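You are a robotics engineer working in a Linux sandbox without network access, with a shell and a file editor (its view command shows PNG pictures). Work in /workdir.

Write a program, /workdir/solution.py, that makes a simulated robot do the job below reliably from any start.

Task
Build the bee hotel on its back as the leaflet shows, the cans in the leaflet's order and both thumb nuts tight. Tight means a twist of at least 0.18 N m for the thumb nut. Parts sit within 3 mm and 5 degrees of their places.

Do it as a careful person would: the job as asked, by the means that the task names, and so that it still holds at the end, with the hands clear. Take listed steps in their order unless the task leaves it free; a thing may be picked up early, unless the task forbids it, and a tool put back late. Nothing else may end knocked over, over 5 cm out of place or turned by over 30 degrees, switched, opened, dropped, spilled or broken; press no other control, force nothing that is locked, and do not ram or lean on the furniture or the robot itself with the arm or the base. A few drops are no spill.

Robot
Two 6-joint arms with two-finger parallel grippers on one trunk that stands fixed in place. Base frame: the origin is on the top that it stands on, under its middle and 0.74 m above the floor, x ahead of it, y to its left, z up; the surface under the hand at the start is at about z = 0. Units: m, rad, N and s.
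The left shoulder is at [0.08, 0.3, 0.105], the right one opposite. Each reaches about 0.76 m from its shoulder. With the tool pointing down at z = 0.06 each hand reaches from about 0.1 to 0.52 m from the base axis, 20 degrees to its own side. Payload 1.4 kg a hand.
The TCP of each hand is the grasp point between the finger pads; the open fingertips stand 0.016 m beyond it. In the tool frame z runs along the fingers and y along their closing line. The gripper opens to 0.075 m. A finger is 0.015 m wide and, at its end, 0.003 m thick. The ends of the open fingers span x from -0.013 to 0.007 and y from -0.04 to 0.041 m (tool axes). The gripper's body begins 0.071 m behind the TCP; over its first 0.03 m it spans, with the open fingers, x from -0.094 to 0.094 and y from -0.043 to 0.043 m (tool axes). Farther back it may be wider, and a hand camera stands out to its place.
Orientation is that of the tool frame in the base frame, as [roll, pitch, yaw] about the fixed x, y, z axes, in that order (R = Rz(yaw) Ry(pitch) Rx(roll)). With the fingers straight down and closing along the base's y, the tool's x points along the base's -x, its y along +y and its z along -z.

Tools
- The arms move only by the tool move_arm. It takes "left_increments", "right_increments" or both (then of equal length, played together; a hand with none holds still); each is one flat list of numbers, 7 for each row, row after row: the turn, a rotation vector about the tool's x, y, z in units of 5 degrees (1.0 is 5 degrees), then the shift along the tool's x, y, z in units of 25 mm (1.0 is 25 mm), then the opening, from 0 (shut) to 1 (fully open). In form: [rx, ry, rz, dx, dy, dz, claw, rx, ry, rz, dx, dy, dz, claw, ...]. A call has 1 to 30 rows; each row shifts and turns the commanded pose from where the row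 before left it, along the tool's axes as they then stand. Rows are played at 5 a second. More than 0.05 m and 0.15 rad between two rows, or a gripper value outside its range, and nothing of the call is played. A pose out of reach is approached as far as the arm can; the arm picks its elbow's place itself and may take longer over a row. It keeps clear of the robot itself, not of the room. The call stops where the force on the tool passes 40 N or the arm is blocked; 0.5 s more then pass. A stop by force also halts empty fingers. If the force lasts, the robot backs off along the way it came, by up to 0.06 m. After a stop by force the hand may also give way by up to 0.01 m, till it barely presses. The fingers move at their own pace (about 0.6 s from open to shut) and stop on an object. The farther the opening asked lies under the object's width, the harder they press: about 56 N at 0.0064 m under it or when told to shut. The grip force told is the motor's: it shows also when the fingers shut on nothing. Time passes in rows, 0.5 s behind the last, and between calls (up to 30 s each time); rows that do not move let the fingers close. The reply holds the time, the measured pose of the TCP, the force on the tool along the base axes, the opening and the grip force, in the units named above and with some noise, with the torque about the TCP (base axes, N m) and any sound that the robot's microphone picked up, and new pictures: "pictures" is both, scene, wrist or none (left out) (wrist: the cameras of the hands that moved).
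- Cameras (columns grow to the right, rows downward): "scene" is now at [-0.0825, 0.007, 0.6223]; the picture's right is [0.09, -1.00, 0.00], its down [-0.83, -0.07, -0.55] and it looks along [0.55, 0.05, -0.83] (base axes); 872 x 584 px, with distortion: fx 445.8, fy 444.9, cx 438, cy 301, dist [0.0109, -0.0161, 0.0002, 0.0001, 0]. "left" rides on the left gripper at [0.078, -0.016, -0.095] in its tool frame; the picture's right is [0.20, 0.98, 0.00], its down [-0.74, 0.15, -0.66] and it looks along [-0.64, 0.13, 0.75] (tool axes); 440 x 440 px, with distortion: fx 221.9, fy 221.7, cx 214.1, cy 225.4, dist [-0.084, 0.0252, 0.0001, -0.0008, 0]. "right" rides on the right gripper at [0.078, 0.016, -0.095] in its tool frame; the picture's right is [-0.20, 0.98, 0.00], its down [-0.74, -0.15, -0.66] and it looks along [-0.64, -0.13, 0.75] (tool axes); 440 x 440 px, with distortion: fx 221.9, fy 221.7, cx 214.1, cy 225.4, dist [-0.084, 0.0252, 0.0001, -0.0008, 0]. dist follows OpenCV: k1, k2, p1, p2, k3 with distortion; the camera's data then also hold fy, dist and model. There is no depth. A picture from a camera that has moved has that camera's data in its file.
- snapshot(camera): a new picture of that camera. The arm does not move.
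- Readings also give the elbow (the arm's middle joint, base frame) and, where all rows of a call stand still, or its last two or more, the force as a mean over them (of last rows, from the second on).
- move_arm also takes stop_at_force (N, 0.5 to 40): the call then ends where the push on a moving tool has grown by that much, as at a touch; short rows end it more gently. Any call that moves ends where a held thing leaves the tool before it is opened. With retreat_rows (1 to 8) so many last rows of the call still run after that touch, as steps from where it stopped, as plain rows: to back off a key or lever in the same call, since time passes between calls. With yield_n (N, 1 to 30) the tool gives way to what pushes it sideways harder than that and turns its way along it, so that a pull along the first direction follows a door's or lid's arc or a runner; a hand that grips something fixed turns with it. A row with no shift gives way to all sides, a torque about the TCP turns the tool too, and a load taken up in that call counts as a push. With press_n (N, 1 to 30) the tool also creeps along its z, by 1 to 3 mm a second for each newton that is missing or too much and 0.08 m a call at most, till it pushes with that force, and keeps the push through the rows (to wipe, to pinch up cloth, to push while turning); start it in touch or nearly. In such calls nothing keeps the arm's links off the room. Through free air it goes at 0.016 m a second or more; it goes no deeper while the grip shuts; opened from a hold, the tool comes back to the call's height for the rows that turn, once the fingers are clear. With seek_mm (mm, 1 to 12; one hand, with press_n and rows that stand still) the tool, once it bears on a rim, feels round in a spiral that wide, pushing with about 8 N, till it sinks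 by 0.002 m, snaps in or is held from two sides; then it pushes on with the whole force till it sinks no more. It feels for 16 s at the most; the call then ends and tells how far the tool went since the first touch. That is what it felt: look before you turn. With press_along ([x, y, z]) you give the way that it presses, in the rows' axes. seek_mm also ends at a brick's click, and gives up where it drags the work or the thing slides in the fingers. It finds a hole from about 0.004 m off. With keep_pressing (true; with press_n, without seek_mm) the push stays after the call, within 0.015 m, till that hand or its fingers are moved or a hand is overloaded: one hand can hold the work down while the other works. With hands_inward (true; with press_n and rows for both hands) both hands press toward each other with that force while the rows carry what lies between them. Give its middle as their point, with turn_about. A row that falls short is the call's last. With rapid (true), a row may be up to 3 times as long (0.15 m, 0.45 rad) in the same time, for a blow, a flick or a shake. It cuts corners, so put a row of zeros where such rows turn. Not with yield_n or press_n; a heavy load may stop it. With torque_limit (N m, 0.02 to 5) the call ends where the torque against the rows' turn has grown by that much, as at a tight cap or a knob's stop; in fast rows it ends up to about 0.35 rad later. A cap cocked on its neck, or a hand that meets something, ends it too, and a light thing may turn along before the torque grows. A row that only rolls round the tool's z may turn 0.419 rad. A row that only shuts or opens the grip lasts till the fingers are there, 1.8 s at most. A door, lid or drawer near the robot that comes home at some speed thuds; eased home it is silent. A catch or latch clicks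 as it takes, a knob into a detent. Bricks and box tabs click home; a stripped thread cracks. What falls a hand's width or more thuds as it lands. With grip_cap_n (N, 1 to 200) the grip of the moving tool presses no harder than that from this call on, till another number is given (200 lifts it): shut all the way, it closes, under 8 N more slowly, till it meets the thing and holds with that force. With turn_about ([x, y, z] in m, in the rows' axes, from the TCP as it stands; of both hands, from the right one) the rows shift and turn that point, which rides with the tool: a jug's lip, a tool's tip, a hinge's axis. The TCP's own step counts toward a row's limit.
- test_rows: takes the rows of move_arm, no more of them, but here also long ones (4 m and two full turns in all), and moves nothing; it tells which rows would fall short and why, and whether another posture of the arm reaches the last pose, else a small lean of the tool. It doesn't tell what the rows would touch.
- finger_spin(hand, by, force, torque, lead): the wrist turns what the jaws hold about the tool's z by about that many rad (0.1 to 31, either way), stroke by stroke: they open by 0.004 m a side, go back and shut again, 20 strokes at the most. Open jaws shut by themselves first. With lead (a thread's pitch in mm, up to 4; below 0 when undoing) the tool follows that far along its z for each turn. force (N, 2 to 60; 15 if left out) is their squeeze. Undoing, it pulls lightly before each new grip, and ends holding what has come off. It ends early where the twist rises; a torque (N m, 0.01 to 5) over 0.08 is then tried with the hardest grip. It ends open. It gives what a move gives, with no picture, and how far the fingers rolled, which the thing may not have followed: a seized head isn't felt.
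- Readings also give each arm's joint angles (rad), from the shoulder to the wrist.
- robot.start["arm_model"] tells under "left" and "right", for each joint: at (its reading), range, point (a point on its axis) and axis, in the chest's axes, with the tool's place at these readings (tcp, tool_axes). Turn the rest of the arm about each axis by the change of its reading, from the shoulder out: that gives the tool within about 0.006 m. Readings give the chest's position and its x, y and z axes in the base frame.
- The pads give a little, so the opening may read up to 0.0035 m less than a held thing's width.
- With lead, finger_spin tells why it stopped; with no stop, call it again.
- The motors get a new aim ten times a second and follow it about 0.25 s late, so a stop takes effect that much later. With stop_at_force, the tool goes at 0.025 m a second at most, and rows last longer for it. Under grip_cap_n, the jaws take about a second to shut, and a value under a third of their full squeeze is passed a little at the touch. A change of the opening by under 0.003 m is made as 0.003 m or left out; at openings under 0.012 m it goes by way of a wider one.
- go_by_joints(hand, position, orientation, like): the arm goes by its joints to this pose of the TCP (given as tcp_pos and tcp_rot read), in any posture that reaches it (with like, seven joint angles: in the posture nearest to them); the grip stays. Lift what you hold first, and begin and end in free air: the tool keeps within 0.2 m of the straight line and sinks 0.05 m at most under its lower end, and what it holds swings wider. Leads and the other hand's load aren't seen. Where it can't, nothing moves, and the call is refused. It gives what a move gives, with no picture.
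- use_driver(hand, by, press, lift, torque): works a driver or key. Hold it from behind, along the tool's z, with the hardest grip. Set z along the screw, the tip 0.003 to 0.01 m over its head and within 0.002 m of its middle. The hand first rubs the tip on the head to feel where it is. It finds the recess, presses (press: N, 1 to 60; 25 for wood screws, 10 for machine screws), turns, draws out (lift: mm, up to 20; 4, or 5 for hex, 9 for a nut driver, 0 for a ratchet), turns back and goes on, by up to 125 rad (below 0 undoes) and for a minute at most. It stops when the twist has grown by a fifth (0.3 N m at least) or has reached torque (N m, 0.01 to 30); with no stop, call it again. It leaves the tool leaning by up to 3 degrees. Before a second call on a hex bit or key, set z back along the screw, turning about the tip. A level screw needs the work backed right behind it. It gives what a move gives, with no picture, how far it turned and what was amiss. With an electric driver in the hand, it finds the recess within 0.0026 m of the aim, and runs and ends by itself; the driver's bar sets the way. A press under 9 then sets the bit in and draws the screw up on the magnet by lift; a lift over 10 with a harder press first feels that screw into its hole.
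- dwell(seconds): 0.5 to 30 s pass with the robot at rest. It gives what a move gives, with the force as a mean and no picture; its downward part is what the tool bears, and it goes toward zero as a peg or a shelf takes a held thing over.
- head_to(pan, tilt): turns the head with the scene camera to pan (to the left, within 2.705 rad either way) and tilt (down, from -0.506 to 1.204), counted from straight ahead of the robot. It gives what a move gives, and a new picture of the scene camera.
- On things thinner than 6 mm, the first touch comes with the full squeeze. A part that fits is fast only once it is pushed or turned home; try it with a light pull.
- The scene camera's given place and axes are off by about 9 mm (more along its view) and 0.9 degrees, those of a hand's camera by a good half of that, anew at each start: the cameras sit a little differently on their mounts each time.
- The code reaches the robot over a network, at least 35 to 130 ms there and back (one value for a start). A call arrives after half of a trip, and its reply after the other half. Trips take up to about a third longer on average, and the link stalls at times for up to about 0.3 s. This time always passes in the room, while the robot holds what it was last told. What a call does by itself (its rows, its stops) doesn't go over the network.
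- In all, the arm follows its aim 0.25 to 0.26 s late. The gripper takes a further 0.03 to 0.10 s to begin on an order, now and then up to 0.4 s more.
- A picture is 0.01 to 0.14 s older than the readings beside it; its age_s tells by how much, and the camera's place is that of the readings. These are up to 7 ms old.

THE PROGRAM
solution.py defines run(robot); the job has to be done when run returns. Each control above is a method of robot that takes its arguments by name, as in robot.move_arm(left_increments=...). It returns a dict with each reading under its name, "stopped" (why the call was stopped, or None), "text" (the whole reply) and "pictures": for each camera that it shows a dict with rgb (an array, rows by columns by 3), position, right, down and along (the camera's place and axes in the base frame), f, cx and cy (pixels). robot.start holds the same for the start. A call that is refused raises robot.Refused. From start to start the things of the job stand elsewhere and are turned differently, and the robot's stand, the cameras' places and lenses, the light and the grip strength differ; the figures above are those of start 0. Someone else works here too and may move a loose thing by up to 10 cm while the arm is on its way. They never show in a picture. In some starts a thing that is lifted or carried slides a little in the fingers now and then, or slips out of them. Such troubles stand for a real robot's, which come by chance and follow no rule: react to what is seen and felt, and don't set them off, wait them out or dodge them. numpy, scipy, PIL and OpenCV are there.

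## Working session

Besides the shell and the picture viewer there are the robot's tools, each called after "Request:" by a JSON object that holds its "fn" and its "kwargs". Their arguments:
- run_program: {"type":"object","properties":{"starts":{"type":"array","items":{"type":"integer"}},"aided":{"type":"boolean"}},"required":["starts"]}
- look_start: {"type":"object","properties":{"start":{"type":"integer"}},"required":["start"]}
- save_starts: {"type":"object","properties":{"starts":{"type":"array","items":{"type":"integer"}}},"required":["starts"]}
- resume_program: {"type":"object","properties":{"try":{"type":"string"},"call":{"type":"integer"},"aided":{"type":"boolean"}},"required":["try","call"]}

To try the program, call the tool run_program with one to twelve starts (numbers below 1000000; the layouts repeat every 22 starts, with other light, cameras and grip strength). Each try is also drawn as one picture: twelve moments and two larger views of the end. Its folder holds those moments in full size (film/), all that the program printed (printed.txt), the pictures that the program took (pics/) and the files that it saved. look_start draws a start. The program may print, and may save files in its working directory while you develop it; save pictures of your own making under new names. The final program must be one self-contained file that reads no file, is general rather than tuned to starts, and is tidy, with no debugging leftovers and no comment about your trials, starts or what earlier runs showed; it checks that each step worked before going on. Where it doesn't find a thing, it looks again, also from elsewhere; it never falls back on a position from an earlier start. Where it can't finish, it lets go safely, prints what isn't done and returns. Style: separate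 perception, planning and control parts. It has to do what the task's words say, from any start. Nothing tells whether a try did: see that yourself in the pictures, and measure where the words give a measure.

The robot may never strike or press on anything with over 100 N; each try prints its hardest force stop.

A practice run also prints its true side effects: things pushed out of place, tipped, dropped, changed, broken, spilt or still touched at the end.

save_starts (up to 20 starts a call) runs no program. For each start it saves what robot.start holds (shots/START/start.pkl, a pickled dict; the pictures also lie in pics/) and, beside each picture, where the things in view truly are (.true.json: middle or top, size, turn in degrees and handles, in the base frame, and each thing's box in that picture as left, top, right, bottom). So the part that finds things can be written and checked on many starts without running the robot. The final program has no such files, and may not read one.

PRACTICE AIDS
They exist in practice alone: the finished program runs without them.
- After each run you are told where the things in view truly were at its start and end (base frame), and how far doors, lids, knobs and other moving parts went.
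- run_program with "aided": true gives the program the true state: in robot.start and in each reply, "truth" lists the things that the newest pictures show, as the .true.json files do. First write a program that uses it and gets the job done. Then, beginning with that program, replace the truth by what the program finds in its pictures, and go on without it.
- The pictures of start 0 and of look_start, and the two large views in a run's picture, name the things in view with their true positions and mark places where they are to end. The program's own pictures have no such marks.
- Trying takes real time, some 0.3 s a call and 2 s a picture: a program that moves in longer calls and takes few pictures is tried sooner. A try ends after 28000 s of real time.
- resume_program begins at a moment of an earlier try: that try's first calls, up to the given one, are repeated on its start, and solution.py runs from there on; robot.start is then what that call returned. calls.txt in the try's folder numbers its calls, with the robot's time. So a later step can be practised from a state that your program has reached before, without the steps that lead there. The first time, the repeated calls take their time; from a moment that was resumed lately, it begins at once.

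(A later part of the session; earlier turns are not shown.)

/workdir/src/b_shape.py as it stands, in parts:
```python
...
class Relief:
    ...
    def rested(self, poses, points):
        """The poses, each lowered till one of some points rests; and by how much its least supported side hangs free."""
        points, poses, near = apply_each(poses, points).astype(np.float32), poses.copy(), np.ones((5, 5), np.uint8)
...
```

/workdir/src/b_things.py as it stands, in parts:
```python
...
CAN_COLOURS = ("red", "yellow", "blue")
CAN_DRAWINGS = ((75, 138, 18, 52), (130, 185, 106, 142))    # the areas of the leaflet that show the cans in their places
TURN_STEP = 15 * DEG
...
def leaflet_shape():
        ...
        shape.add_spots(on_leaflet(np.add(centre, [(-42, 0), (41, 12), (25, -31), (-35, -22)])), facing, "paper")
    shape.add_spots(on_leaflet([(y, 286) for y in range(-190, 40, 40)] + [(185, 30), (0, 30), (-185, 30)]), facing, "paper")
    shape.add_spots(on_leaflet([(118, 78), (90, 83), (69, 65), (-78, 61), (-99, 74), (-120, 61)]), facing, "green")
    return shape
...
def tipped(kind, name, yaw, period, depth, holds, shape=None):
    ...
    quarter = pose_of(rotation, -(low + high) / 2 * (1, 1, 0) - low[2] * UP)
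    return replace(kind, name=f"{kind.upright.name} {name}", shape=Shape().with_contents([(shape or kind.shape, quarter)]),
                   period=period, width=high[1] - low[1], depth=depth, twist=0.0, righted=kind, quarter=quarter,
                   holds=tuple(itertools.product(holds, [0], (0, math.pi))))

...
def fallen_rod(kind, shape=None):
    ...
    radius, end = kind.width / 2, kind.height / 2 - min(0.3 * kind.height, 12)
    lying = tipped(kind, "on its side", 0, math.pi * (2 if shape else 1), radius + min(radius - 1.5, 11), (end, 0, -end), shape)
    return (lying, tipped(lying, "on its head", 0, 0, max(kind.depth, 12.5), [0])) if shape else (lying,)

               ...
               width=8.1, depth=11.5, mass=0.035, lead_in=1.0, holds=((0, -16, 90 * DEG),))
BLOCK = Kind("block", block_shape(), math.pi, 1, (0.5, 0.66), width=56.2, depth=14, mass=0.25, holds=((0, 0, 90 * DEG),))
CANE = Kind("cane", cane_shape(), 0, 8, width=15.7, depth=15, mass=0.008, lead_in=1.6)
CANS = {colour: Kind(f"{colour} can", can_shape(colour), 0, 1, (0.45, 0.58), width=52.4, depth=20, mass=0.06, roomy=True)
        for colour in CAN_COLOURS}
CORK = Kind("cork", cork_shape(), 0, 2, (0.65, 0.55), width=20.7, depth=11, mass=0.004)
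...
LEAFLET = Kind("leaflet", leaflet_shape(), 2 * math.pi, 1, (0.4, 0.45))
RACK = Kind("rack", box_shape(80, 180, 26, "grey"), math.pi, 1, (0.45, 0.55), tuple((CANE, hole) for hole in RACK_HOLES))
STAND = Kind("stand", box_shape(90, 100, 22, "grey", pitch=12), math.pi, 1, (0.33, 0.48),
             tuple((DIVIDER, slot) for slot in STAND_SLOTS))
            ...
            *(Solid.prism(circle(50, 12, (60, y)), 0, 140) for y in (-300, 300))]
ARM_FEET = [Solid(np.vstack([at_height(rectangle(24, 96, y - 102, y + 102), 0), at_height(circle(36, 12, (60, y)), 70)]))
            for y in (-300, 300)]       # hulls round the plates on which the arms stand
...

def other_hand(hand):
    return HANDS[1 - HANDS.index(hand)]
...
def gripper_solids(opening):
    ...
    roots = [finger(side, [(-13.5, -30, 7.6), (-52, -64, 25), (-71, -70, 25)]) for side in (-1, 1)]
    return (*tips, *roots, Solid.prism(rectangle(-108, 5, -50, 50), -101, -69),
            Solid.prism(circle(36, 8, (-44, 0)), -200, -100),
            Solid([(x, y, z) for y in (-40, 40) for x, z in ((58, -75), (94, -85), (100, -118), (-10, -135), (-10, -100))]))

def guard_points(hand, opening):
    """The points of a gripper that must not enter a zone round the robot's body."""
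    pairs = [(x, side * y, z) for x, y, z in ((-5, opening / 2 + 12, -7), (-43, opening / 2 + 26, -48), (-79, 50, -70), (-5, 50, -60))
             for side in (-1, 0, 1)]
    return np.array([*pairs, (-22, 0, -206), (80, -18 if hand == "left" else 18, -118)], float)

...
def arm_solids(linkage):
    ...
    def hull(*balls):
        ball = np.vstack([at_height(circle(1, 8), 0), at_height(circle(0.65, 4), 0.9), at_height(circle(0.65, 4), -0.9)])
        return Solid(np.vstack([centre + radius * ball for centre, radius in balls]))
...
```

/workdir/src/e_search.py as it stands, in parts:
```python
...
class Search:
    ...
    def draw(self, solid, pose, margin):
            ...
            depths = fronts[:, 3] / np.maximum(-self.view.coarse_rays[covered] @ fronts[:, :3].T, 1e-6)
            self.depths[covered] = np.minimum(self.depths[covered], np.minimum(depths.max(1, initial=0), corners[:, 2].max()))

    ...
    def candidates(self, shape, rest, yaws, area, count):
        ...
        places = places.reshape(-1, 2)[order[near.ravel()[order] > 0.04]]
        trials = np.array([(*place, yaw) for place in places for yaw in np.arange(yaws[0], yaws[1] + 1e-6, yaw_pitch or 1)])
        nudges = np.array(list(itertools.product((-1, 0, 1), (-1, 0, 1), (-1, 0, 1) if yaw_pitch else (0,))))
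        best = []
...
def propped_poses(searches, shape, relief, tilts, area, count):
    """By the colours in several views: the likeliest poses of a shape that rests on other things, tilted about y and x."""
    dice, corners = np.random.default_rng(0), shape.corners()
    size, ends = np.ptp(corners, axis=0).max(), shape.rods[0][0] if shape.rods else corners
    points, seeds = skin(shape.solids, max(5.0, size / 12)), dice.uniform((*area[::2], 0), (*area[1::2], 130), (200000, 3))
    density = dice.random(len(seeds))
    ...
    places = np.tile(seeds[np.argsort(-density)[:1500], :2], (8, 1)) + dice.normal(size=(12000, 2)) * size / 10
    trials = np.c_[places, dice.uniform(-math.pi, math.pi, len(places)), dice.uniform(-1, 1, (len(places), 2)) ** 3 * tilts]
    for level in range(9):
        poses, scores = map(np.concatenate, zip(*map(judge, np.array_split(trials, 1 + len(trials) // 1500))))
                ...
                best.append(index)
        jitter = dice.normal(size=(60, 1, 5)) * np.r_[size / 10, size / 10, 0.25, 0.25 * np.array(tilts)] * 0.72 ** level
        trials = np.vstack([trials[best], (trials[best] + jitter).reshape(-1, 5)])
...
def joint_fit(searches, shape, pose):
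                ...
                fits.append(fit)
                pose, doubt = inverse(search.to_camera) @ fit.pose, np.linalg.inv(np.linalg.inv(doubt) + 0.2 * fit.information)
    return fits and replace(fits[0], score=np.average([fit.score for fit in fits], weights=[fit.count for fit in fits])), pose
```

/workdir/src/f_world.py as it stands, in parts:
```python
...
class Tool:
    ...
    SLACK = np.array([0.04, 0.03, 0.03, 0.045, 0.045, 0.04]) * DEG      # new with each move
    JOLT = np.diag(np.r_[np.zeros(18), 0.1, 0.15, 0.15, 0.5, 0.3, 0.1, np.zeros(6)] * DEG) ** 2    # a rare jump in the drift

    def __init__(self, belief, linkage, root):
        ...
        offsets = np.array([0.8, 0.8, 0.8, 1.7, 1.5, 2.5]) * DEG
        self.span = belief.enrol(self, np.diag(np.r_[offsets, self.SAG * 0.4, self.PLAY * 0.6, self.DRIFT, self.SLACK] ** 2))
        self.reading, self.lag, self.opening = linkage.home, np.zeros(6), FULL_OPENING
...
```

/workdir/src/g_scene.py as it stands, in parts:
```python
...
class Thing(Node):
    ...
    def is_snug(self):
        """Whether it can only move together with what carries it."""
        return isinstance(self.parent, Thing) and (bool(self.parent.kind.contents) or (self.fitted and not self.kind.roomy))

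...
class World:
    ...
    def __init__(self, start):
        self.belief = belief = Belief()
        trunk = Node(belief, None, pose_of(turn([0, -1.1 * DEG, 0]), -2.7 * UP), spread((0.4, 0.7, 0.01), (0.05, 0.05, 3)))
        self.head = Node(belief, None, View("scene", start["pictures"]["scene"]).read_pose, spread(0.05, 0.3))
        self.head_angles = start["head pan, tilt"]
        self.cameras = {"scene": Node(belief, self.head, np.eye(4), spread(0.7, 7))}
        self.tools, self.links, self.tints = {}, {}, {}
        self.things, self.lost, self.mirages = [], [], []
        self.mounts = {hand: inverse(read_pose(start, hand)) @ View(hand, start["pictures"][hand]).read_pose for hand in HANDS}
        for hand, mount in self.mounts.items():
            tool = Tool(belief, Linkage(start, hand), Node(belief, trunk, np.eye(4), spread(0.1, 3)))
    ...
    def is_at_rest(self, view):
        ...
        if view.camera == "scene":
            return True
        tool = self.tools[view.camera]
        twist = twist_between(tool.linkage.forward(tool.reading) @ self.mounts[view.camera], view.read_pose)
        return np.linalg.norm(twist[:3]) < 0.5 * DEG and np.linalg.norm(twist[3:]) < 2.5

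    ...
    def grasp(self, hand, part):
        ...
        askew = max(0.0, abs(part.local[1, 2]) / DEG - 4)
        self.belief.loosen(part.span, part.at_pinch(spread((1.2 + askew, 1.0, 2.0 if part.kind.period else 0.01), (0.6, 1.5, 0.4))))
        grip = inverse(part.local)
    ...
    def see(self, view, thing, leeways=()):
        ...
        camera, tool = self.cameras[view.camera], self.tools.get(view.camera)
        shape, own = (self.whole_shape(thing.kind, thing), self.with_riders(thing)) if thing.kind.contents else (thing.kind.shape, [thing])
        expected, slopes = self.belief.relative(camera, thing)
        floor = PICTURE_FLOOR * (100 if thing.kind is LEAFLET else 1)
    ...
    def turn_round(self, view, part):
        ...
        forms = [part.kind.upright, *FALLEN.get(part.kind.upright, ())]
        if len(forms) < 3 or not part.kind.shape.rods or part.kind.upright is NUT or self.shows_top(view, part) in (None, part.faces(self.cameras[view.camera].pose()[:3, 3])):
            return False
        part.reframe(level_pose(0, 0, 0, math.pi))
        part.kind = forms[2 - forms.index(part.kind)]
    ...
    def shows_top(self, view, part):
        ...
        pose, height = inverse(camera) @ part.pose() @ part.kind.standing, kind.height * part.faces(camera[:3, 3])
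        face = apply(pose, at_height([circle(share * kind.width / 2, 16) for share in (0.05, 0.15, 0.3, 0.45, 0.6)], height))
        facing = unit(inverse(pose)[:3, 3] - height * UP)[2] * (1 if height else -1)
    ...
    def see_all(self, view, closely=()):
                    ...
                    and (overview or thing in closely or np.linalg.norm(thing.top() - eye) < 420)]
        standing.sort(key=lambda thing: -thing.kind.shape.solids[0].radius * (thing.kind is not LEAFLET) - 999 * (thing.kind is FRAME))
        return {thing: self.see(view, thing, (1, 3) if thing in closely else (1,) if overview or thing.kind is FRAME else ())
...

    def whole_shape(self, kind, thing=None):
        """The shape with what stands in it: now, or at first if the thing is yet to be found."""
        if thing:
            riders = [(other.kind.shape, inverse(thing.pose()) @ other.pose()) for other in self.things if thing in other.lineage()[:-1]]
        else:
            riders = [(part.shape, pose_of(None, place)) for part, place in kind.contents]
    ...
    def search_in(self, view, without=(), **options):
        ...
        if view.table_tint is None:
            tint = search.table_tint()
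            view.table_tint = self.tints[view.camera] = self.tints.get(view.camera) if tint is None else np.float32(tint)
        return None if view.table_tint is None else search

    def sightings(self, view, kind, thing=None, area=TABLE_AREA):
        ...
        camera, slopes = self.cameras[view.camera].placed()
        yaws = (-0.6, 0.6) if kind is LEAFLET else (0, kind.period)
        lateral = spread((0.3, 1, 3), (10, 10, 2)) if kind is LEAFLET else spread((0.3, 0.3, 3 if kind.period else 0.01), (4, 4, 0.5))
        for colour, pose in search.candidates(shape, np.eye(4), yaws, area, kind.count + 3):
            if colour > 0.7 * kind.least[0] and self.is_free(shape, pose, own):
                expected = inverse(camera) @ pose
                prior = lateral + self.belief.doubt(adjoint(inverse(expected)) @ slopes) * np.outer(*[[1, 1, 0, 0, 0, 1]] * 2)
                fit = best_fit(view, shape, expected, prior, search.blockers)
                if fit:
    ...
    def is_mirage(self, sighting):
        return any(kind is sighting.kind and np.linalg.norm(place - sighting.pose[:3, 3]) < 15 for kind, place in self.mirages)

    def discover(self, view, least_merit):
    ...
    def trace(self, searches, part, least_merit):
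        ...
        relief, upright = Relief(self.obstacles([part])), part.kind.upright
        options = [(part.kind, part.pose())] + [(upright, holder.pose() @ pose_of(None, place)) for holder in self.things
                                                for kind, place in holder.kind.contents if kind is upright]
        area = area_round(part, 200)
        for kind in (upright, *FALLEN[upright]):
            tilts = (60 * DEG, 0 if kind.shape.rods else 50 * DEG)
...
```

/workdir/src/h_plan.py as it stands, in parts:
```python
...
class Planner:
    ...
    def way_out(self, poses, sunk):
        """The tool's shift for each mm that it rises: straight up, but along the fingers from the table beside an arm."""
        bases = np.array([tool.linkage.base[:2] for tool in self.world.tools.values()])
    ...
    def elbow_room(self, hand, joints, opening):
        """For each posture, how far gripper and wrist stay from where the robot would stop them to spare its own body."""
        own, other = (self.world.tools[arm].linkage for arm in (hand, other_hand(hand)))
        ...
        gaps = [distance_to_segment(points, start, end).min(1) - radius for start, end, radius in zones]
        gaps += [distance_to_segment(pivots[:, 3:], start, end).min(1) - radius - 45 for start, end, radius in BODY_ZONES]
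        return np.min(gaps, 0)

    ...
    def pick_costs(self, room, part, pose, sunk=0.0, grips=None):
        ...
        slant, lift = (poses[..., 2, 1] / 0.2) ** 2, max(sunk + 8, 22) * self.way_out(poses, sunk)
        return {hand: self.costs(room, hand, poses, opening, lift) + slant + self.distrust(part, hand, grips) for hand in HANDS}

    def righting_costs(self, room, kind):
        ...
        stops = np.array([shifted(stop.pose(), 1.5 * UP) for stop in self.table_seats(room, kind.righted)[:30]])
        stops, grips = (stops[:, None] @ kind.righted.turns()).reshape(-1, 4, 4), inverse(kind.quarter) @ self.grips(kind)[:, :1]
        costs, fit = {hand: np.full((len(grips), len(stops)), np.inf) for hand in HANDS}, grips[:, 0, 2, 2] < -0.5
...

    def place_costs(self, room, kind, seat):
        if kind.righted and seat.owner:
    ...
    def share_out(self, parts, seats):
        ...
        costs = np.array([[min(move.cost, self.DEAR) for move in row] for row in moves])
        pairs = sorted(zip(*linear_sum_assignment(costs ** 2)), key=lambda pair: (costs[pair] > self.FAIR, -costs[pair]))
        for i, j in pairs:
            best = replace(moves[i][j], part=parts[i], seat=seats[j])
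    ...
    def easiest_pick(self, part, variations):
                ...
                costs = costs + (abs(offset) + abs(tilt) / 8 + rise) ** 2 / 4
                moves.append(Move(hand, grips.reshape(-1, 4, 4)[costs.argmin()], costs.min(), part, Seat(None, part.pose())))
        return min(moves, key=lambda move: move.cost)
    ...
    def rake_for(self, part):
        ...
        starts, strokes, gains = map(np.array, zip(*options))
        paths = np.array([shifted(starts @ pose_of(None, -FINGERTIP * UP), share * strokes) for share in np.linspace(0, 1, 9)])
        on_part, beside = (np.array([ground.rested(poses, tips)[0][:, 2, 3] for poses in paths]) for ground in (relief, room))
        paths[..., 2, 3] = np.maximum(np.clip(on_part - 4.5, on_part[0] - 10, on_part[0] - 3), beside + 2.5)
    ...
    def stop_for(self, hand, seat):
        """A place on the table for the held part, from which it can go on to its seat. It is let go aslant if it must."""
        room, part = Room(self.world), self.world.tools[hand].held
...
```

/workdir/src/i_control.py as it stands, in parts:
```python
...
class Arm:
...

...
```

```bash
cd /workdir && cat > tmp/e8.py <<'E'
from ed import *
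f='b_shape.py'
sub(f,'''"""The poses, each lowered till one of some points rests; and by how much its least supported side hangs free."""''','''"""The poses, each lowered till one of some points rests; and how far its least supported side hangs free."""''')
f='b_things.py'
sub(f,'''    # the areas of the leaflet that show the cans in their places''','''    # where the leaflet shows the cans in their places''')
sub(f,'''    shape.add_spots(on_leaflet([(y, 286) for y in range(-190, 40, 40)] + [(185, 30), (0, 30), (-185, 30)]), facing, "paper")
''','''    margins = [(y, 286) for y in range(-190, 40, 40)] + [(185, 30), (0, 30), (-185, 30)]
    shape.add_spots(on_leaflet(margins), facing, "paper")
''')
sub(f,'''    return replace(kind, name=f"{kind.upright.name} {name}", shape=Shape().with_contents([(shape or kind.shape, quarter)]),
                   period=period, width=high[1] - low[1], depth=depth, twist=0.0, righted=kind, quarter=quarter,
                   holds=tuple(itertools.product(holds, [0], (0, math.pi))))''','''    shape, holds = Shape().with_contents([(shape or kind.shape, quarter)]), itertools.product(holds, [0], (0, math.pi))
    return replace(kind, name=f"{kind.upright.name} {name}", shape=shape, period=period, width=high[1] - low[1],
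                   depth=depth, holds=tuple(holds), twist=0.0, righted=kind, quarter=quarter)''')
sub(f,'''    lying = tipped(kind, "on its side", 0, math.pi * (2 if shape else 1), radius + min(radius - 1.5, 11), (end, 0, -end), shape)
''','''    period, depth = math.pi * (2 if shape else 1), radius + min(radius - 1.5, 11)
    lying = tipped(kind, "on its side", 0, period, depth, (end, 0, -end), shape)
''')
sub(f,'''(0.5, 0.66), width=56.2, depth=14, mass=0.25,''','''(0.5, 0.66),
             width=56.2, depth=14, mass=0.25,''')
sub(f,'''(0.45, 0.58), width=52.4, depth=20, mass=0.06, roomy=True)
        for colour in CAN_COLOURS}''','''(0.45, 0.58),
                     width=52.4, depth=20, mass=0.06, roomy=True) for colour in CAN_COLOURS}''')
sub(f,'''(0.45, 0.55), tuple((CANE, hole)''','''(0.45, 0.55),
            tuple((CANE, hole)''')
between(f,'''ARM_FEET = [''','''def other_hand''','''# Hulls round the plates on which the arms stand.
ARM_FEET = [Solid([*at_height(rectangle(24, 96, y - 102, y + 102), 0), *at_height(circle(36, 12, (60, y)), 70)])
            for y in (-300, 300)]
# Capsules that the robot keeps its hands out of: two ends and a radius.
BODY_ZONES = [((44, 0, 0), (-172, 0, 500), 39), ((0, 0, 28), (0, 0, 30), 71),
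              *(((61, y, 0), (61, y, 139), 60) for y in (-300, 300)),
              *(((65, y - 80, 41), (65, y + 80, 41), 51) for y in (-300, 300))]


''')
sub(f,'''    return (*tips, *roots, Solid.prism(rectangle(-108, 5, -50, 50), -101, -69),
            Solid.prism(circle(36, 8, (-44, 0)), -200, -100),
            Solid([(x, y, z) for y in (-40, 40) for x, z in ((58, -75), (94, -85), (100, -118), (-10, -135), (-10, -100))]))''','''    camera = ((58, -75), (94, -85), (100, -118), (-10, -135), (-10, -100))
    return (*tips, *roots, Solid.prism(rectangle(-108, 5, -50, 50), -101, -69),
            Solid.prism(circle(36, 8, (-44, 0)), -200, -100), Solid([(x, y, z) for y in (-40, 40) for x, z in camera]))''')
sub(f,'''    pairs = [(x, side * y, z) for x, y, z in ((-5, opening / 2 + 12, -7), (-43, opening / 2 + 26, -48), (-79, 50, -70), (-5, 50, -60))
             for side in (-1, 0, 1)]
    return np.array([*pairs,''','''    flank = ((-5, opening / 2 + 12, -7), (-43, opening / 2 + 26, -48), (-79, 50, -70), (-5, 50, -60))
    across = [(x, side * y, z) for x, y, z in flank for side in (-1, 0, 1)]
    return np.array([*across,''')
sub(f,'''        ball = np.vstack([at_height(circle(1, 8), 0), at_height(circle(0.65, 4), 0.9), at_height(circle(0.65, 4), -0.9)])''','''        ball = np.vstack([at_height(circle(1, 8), 0), *(at_height(circle(0.65, 4), z) for z in (0.9, -0.9))])''')
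f='e_search.py'
sub(f,'''            self.depths[covered] = np.minimum(self.depths[covered], np.minimum(depths.max(1, initial=0), corners[:, 2].max()))''','''            depths = np.minimum(depths.max(1, initial=0), corners[:, 2].max())
            self.depths[covered] = np.minimum(self.depths[covered], depths)''')
sub(f,'''        trials = np.array([(*place, yaw) for place in places for yaw in np.arange(yaws[0], yaws[1] + 1e-6, yaw_pitch or 1)])''','''        trials = np.array([(*place, yaw) for place in places
                           for yaw in np.arange(yaws[0], yaws[1] + 1e-6, yaw_pitch or 1)])''')
sub(f,'''"""By the colours in several views: the likeliest poses of a shape that rests on other things, tilted about y and x."""''','''"""By the colours in several views, the likeliest poses of a shape on other things; tilts limit pitch and roll."""''')
sub(f,'''    points, seeds = skin(shape.solids, max(5.0, size / 12)), dice.uniform((*area[::2], 0), (*area[1::2], 130), (200000, 3))''','''    points = skin(shape.solids, max(5.0, size / 12))
    seeds = dice.uniform((*area[::2], 0), (*area[1::2], 130), (200000, 3))''')
sub(f,'''    trials = np.c_[places, dice.uniform(-math.pi, math.pi, len(places)), dice.uniform(-1, 1, (len(places), 2)) ** 3 * tilts]
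''','''    yaws = dice.uniform(-math.pi, math.pi, len(places))
    trials = np.c_[places, yaws, dice.uniform(-1, 1, (len(places), 2)) ** 3 * tilts]
    scatter = np.r_[size / 10, size / 10, 0.25, 0.25 * np.array(tilts)]
''')
sub(f,'''np.r_[size / 10, size / 10, 0.25, 0.25 * np.array(tilts)] * 0.72 ** level''','''scatter * 0.72 ** level''')
between(f,'''                pose, doubt = inverse(search.to_camera) @ fit.pose''',None,'''                pose = inverse(search.to_camera) @ fit.pose
                doubt = np.linalg.inv(np.linalg.inv(doubt) + 0.2 * fit.information)
    if not fits:
        return None, pose
    score = np.average([fit.score for fit in fits], weights=[fit.count for fit in fits])
    return replace(fits[0], score=score), pose
''')
f='f_world.py'
sub(f,'''    JOLT = np.diag(np.r_[np.zeros(18), 0.1, 0.15, 0.15, 0.5, 0.3, 0.1, np.zeros(6)] * DEG) ** 2    # a rare jump in the drift''','''    JOLT = np.diag(np.pad([0.1, 0.15, 0.15, 0.5, 0.3, 0.1], (18, 6)) * DEG) ** 2    # a rare jump in the drift''')
sub(f,'''        self.span = belief.enrol(self, np.diag(np.r_[offsets, self.SAG * 0.4, self.PLAY * 0.6, self.DRIFT, self.SLACK] ** 2))''','''        deviations = np.r_[offsets, self.SAG * 0.4, self.PLAY * 0.6, self.DRIFT, self.SLACK]
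        self.span = belief.enrol(self, np.diag(deviations ** 2))''')
f='g_scene.py'
sub(f,'''        return isinstance(self.parent, Thing) and (bool(self.parent.kind.contents) or (self.fitted and not self.kind.roomy))''','''        if not isinstance(self.parent, Thing):
            return False
        return bool(self.parent.kind.contents) or (self.fitted and not self.kind.roomy)''')
sub(f,'''        trunk = Node(belief, None, pose_of(turn([0, -1.1 * DEG, 0]), -2.7 * UP), spread((0.4, 0.7, 0.01), (0.05, 0.05, 3)))''','''        leaning = pose_of(turn([0, -1.1 * DEG, 0]), -2.7 * UP)
        trunk = Node(belief, None, leaning, spread((0.4, 0.7, 0.01), (0.05, 0.05, 3)))''')
sub(f,'''        self.head_angles = start["head pan, tilt"]
''','')
sub(f,'''View(hand, start["pictures"][hand]).read_pose for hand in HANDS}''','''View(hand, start["pictures"][hand]).read_pose
                       for hand in HANDS}''')
sub(f,'''        self.belief.loosen(part.span, part.at_pinch(spread((1.2 + askew, 1.0, 2.0 if part.kind.period else 0.01), (0.6, 1.5, 0.4))))''','''        jostle = spread((1.2 + askew, 1.0, 2.0 if part.kind.period else 0.01), (0.6, 1.5, 0.4))
        self.belief.loosen(part.span, part.at_pinch(jostle))''')
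sub(f,'''        shape, own = (self.whole_shape(thing.kind, thing), self.with_riders(thing)) if thing.kind.contents else (thing.kind.shape, [thing])
''','''        shape, own = thing.kind.shape, [thing]
        if thing.kind.contents:
            shape, own = self.whole_shape(thing.kind, thing), self.with_riders(thing)
''')
sub(f,'''        if len(forms) < 3 or not part.kind.shape.rods or part.kind.upright is NUT or self.shows_top(view, part) in (None, part.faces(self.cameras[view.camera].pose()[:3, 3])):
            return False
''','''        if len(forms) < 3 or not part.kind.shape.rods or part.kind.upright is NUT:
            return False
        if self.shows_top(view, part) in (None, part.faces(self.cameras[view.camera].pose()[:3, 3])):
            return False
''')
sub(f,'''        face = apply(pose, at_height([circle(share * kind.width / 2, 16) for share in (0.05, 0.15, 0.3, 0.45, 0.6)], height))''','''        rings = [circle(share * kind.width / 2, 16) for share in (0.05, 0.15, 0.3, 0.45, 0.6)]
        face = apply(pose, at_height(rings, height))''')
between(f,'''        standing.sort(key=''','''    def whole_shape(''','''        standing.sort(key=lambda thing: (thing.kind is not FRAME, thing.kind is LEAFLET,
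                                         -thing.kind.shape.solids[0].radius))
        leeways = {thing: (1,) if overview or thing.kind is FRAME else () for thing in standing}
        leeways.update(dict.fromkeys(closely, (1, 3)))
        return {thing: self.see(view, thing, leeways[thing]) for thing in leeways}

''')
sub(f,'''inverse(thing.pose()) @ other.pose()) for other in self.things if thing in other.lineage()[:-1]]''','''inverse(thing.pose()) @ other.pose())
                      for other in self.with_riders(thing) if other is not thing]''')
sub(f,'''            tint = search.table_tint()
            view.table_tint = self.tints[view.camera] = self.tints.get(view.camera) if tint is None else np.float32(tint)
''','''            if (tint := search.table_tint()) is not None:
                self.tints[view.camera] = np.float32(tint)
            view.table_tint = self.tints.get(view.camera)
''')
sub(f,'''        yaws = (-0.6, 0.6) if kind is LEAFLET else (0, kind.period)
        lateral = spread((0.3, 1, 3), (10, 10, 2)) if kind is LEAFLET else spread((0.3, 0.3, 3 if kind.period else 0.01), (4, 4, 0.5))
''','''        yaws, lateral = (0, kind.period), spread((0.3, 0.3, 3 if kind.period else 0.01), (4, 4, 0.5))
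        if kind is LEAFLET:
            yaws, lateral = (-0.6, 0.6), spread((0.3, 1, 3), (10, 10, 2))
        off_the_table = np.outer(*[[1, 1, 0, 0, 0, 1]] * 2)
''')
sub(f,''' * np.outer(*[[1, 1, 0, 0, 0, 1]] * 2)
                fit''',''' * off_the_table
                fit''')
sub(f,'''sighting.pose[:3, 3]) < 15 for kind, place in self.mirages)''','''sighting.pose[:3, 3]) < 15
                   for kind, place in self.mirages)''')
sub(f,'''        options = [(part.kind, part.pose())] + [(upright, holder.pose() @ pose_of(None, place)) for holder in self.things
                                                for kind, place in holder.kind.contents if kind is upright]
        area = area_round(part, 200)
''','''        options, area = [(part.kind, part.pose())], area_round(part, 200)
        options += [(upright, holder.pose() @ pose_of(None, place))
                    for holder in self.things for kind, place in holder.kind.contents if kind is upright]
''')
f='h_plan.py'
sub(f,'''"""The tool's shift for each mm that it rises: straight up, but along the fingers from the table beside an arm."""''','''"""The tool's shift for each mm that it rises: straight up, but along the fingers next to an arm's foot."""''')
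sub(f,'''"""For each posture, how far gripper and wrist stay from where the robot would stop them to spare its own body."""''','''"""For each posture, how far gripper and wrist stay from where the robot would stop them to spare its body."""''')
sub(f,'''.min(1) - radius - 45 for start, end, radius in BODY_ZONES]''','''.min(1) - radius - 45
                 for start, end, radius in BODY_ZONES]''')
sub(f,''' + slant + self.distrust(part, hand, grips) for hand in HANDS}''',''' + slant + self.distrust(part, hand, grips)
                for hand in HANDS}''')
between(f,'''        stops, grips = (stops[:, None] @ kind.righted.turns())''','''    def place_costs(''','''        stops = (stops[:, None] @ kind.righted.turns()).reshape(-1, 4, 4)
        grips, opening = inverse(kind.quarter) @ self.grips(kind)[:, :1], release_opening(kind.width)
        costs, fit = {hand: np.full((len(grips), len(stops)), np.inf) for hand in HANDS}, grips[:, 0, 2, 2] < -0.5
        for hand, slant in itertools.product(HANDS, self.SLANTS[:3]):
            poses = stops @ aslant(kind.righted, kind.quarter[1, :3], slant) @ grips[fit]
            slanted = abs(slant) + self.costs(room, hand, poses, opening, 20 * UP)
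            costs[hand][fit] = np.minimum(costs[hand][fit], slanted)
        return costs

''')
sub(f,'''        pairs = sorted(zip(*linear_sum_assignment(costs ** 2)), key=lambda pair: (costs[pair] > self.FAIR, -costs[pair]))
        for i, j in pairs:''','''        pairs = zip(*linear_sum_assignment(costs ** 2))
        for i, j in sorted(pairs, key=lambda pair: (costs[pair] > self.FAIR, -costs[pair])):''')
sub(f,'''                moves.append(Move(hand, grips.reshape(-1, 4, 4)[costs.argmin()], costs.min(), part, Seat(None, part.pose())))''','''                grip = grips.reshape(-1, 4, 4)[costs.argmin()]
                moves.append(Move(hand, grip, costs.min(), part, Seat(None, part.pose())))''')
sub(f,'''        paths = np.array([shifted(starts @ pose_of(None, -FINGERTIP * UP), share * strokes) for share in np.linspace(0, 1, 9)])
        on_part, beside = (np.array([ground.rested(poses, tips)[0][:, 2, 3] for poses in paths]) for ground in (relief, room))''','''        starts = starts @ pose_of(None, -FINGERTIP * UP)
        paths = np.array([shifted(starts, share * strokes) for share in np.linspace(0, 1, 9)])
        on_part, beside = (np.array([ground.rested(poses, tips)[0][:, 2, 3] for poses in paths])
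                           for ground in (relief, room))''')
sub(f,'''"""A place on the table for the held part, from which it can go on to its seat. It is let go aslant if it must."""''','''"""A place on the table for the held part, from which it can go on to its seat; aslant if need be."""''')
sub(f,'''"""Joints for a pose, leaned outwards about a point of the tool as little as the arm needs; None if that fails."""''','''"""Joints for a pose, leaned outwards about a point of the tool as little as the arm needs; or None."""''')
sub(f,'''"""For coming close to things on a straight move of the joints; infinite if it touches, other than on leaving."""''','''"""For coming close to things on a straight move of the joints; infinite if it touches, except on leaving."""''')
sub(f,'''"""Joints from which the hand's camera sees a point, with the wrist rolled, and if asked from right above; or None."""''','''"""Joints from which the hand's camera sees a point, the wrist rolled, if asked from right above; or None."""''')
sub(f,'''        kept = np.min([*room.for_hand(shifted(poses, -15 * UP), tool.opening), self.elbow_room(hand, joints, tool.opening)], 0)''','''        kept = np.min([*room.for_hand(shifted(poses, -15 * UP), tool.opening),
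                       self.elbow_room(hand, joints, tool.opening)], 0)''')
f='i_control.py'
sub(f,'''            parts = math.ceil(max(1e-9, *np.linalg.norm(twist_between(self.command, pose).reshape(2, 3), axis=1) / (0.14, 45)))
            for left in range(parts, 0, -1):''','''            angle, distance = np.linalg.norm(twist_between(self.command, pose).reshape(2, 3), axis=1)
            for left in range(math.ceil(max(1e-9, angle / 0.14, distance / 45)), 0, -1):''')
sub(f,'''                path += [here + (posture - here) * (0.5 * share + 0.5 * share ** 2 * (3 - 2 * share)) for share in shares]''','''                eased = 0.5 * shares + 0.5 * shares ** 2 * (3 - 2 * shares)
                path += [here + (posture - here) * share for share in eased]''')
between(f,'''        commands, readings = self.commands_for(np.array(path))''','''    def travel(''','''        return self.send(self.tool.linkage.forward(self.commands_for(np.array(path))[0]))

''')
f='j_skills.py'
between(f,'''        if thing.has_fallen and thing in self.world.things:''','''        raise Setback(f"the {thing.kind.name} has moved")''','''        world = self.world
        if thing.has_fallen and thing in world.things:
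            world.lose(thing)       # it may lie another way up
        elif not any(world.find_again(self.link.picture(camera), thing, 130) for camera in (hand, "scene")):
            self.park(hand)
            found = world.find_again(self.link.picture("scene"), thing, 200)
            if not found and thing.kind.width and thing in world.things:
                world.lose(thing)
''')
sub(f,'''        way = -self.arm.tool.pose()[:3, 2] if self.kind.height > 100 else UP       # back from a part that towers over the fingers
''','''        towers = self.kind.height > 100     # over the hand, which then has to back off along its fingers
        way = -self.arm.tool.pose()[:3, 2] if towers else UP
''')
sub(f,'''        seen = self.look(hand, lineage)
        note("held", seen, inverse(part.local))  #dev
''','''        self.look(hand, lineage)
        note("held", inverse(part.local))  #dev
''')
sub(f,'''            torque = self.swing(self.last)
''','''            self.swing(self.last)
''')
sub(f,'''self.height(), torque)  #dev''','''self.height(), 0.0)  #dev''')
between(f,'''    def tighten(self):''','''        torques = [0.0]''','''    def tighten(self):
        """Turns on in small steps with the hardest grip; gives the twist once it has risen far enough, else None."""
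''')
sub(f,'''> 7:
                    return True
        return False
''','''> 7:
                    return max(torques)
        return None
''')
sub(f,'''            tight = self.tighten()''','''            twist = self.tighten()''')
sub(f,'''        note("nut done", tight, self.height())  #dev
        if not tight or self.height() > 3.0:
            raise Setback("the thumb nut is not tight on the roof")
        self.seat.tight = True''','''        note("nut done", twist, self.height())  #dev
        if not twist or self.height() > 3.0:
            raise Setback("the thumb nut is not tight on the roof")
        self.seat.tight = True
        print(f"A thumb nut is tight: the wrist has felt {twist:.2f} N m.")''')
f='k_job.py'
sub(f,'''                    point = self.world.tools[hand].linkage.base + (reach * math.cos(heading), reach * math.sin(heading), 40)
''','''                    point = apply(level_pose(*self.world.tools[hand].linkage.base, heading), (reach, 0, 40))
''')
sub(f,'''            if leaflet and not self.colours and self.hands.visit(hand, apply(leaflet.pose(), on_leaflet(drawing[::2])), roll):
''','''            if self.colours or not leaflet:
                return
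            if self.hands.visit(hand, apply(leaflet.pose(), on_leaflet(drawing[::2])), roll):
''')
sub(f,'''            return Seat(frame, level_pose(x, y, floor), rim - floor)

''','''            return Seat(frame, level_pose(x, y, floor), rim - floor)

        def in_block(x, y):
            return Seat(block, level_pose(x, y, BLOCK.height - BLOCK_HOLE_DEPTH), BLOCK_HOLE_DEPTH)

''')
sub(f,'''[Seat(block, level_pose(*hole, BLOCK.height - BLOCK_HOLE_DEPTH), BLOCK_HOLE_DEPTH) for hole in BLOCK_HOLES]''','''[in_block(*hole) for hole in BLOCK_HOLES]''')
sub(f,'''"""The cans may shift as they are let go, or as the next one goes in: those that stand off count as loose again."""''','''"""A can may shift as it is let go, or as the next goes in: those that stand off count as loose again."""''')
sub(f,'''        for hand in itertools.islice((hand for hand, roll in options if self.hands.visit(hand, middle, roll, steep=True)), 2):''','''        visitors = (hand for hand, roll in options if self.hands.visit(hand, middle, roll, steep=True))
        for hand in itertools.islice(visitors, 2):''')
sub(f,'''        self.look_round()
        self.read_leaflet()
        note(''','''        for again in range(3):
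            if again and (world.missing() or not self.colours):
                self.look_over()
            self.look_round()
            self.read_leaflet()
        note(''')
sub(f,'''        self.steps = [
''','''        print(f"The leaflet's cans, from left to right: {', '.join(self.colours)}.")
        self.steps = [
''')
sub(f,'''            except (Setback, Stuck) as trouble:
                print(f"While''','''            except (Setback, Stuck, self.link.robot.Refused) as trouble:
                print(f"While''')
E
PYTHONPATH=. python3 tmp/e8.py && python3 build.py final && awk 'length>120' solution.py; python3 -c "import ast;ast.parse(open('/workdir/solution.py').read())"; head -c 600 solution.py
```

```text
2951 lines
import functools
import itertools
import math
from dataclasses import dataclass, replace

import cv2
import numpy as np
from scipy import ndimage
from scipy.optimize import linear_sum_assignment
from scipy.sparse.csgraph import dijkstra
from scipy.spatial import ConvexHull
from scipy.spatial.transform import Rotation

# ======================================================================================
# Geometry. Lengths are in mm and angles in rad; a pose is a 4 x 4 matrix, and a twist
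# is a small change of a pose in its own axes: three turns, then three shifts.
# =======================
```

```bash
cd /workdir && ls && head -40 solution.py && wc -l solution.py src/*.py && ls runs | tail -12
```

```text
__pycache__
an1.py
an10.py
an11.py
an12.py
an13.py
an14.py
an15.py
an16.py
an17.py
an18.py
an19.py
an2.py
an20.py
an21.py
an22.py
an23.py
an24.py
an25.py
an26.py
an27.py
an28.py
an29.py
an3.py
an30.py
an31.py
an32.py
an33.py
an34.py
an35.py
an36.py
an37.py
an38.py
an39.py
an4.py
an40.py
an41.py
an42.py
an43.py
an44.py
an45.py
an46.py
an47.py
an48.py
an49.py
an5.py
an50.py
an51.py
an6.py
an7.py
an8.py
an9.py
ba.py
bak
build.py
crop.py
dev.py
devrun.py
ed.py
kin.py
lg.py
mkres.py
models_dev.py
mont.py
mv.py
off.py
offplan.py
offroute.py
ortho.py
pics
plot.py
replay.py
runs
shots
solution.py
src
start0
t1.py
t2.py
tmp
zoom.py
import functools
import itertools
import math
from dataclasses import dataclass, replace

import cv2
import numpy as np
from scipy import ndimage
from scipy.optimize import linear_sum_assignment
from scipy.sparse.csgraph import dijkstra
from scipy.spatial import ConvexHull
from scipy.spatial.transform import Rotation

# ======================================================================================
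# Geometry. Lengths are in mm and angles in rad; a pose is a 4 x 4 matrix, and a twist
# is a small change of a pose in its own axes: three turns, then three shifts.
# ======================================================================================

DEG = math.pi / 180
UP = np.array([0.0, 0.0, 1.0])


def turn(vector):
    return cv2.Rodrigues(np.asarray(vector, float))[0]


def turn_vector(matrix):
    return Rotation.from_matrix(matrix).as_rotvec()


def pose_of(rotation=None, place=(0, 0, 0)):
    pose = np.eye(4)
    if rotation is not None:
        pose[:3, :3] = rotation
    pose[:3, 3] = place
    return pose


def level_pose(x, y, z=0.0, yaw=0.0):
    return pose_of(turn([0, 0, yaw]), (x, y, z))
  2951 solution.py
   162 src/a_geometry.py
   167 src/b_shape.py
   321 src/b_things.py
    80 src/c_linkage.py
   230 src/d_view.py
   140 src/e_search.py
   180 src/f_world.py
   438 src/g_scene.py
   435 src/h_plan.py
   143 src/i_control.py
   426 src/j_skills.py
   266 src/k_job.py
  5939 total
047_start15
047_start2
047_start7
048_start11
048_start16
048_start20
048_start3
048_start5
048_start8
049_start8
050_start8
051_start8
```

```bash
cd /workdir && cat build.py && head -30 src/a_geometry.py
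```

```text
"python3 build.py final|dev : writes solution.py"
import sys,glob,re
src=''.join(open(f).read() for f in sorted(glob.glob('/workdir/src/*.py')))
if sys.argv[1]=='final':
    out=''.join(l for l in src.splitlines(True) if not l.rstrip().endswith('#dev'))
    assert 'note(' not in out
else:
    out='''import sys; sys.path.insert(0,'/workdir')
import devrun, traceback
def run(robot):
    m=devrun.load()
    try: m.run(robot)
    except Exception: print(traceback.format_exc(-3,False)[-700:])
    devrun.finish()
'''
open('/workdir/solution.py','w').write(out); print(len(out.splitlines()),'lines')
import functools
import itertools
import math
from dataclasses import dataclass, replace

import cv2
import numpy as np
from scipy import ndimage
from scipy.optimize import linear_sum_assignment
from scipy.sparse.csgraph import dijkstra
from scipy.spatial import ConvexHull
from scipy.spatial.transform import Rotation

# ======================================================================================
# Geometry. Lengths are in mm and angles in rad; a pose is a 4 x 4 matrix, and a twist
# is a small change of a pose in its own axes: three turns, then three shifts.
# ======================================================================================

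DEG = math.pi / 180
UP = np.array([0.0, 0.0, 1.0])


def turn(vector):
    return cv2.Rodrigues(np.asarray(vector, float))[0]


def turn_vector(matrix):
    return Rotation.from_matrix(matrix).as_rotvec()
```

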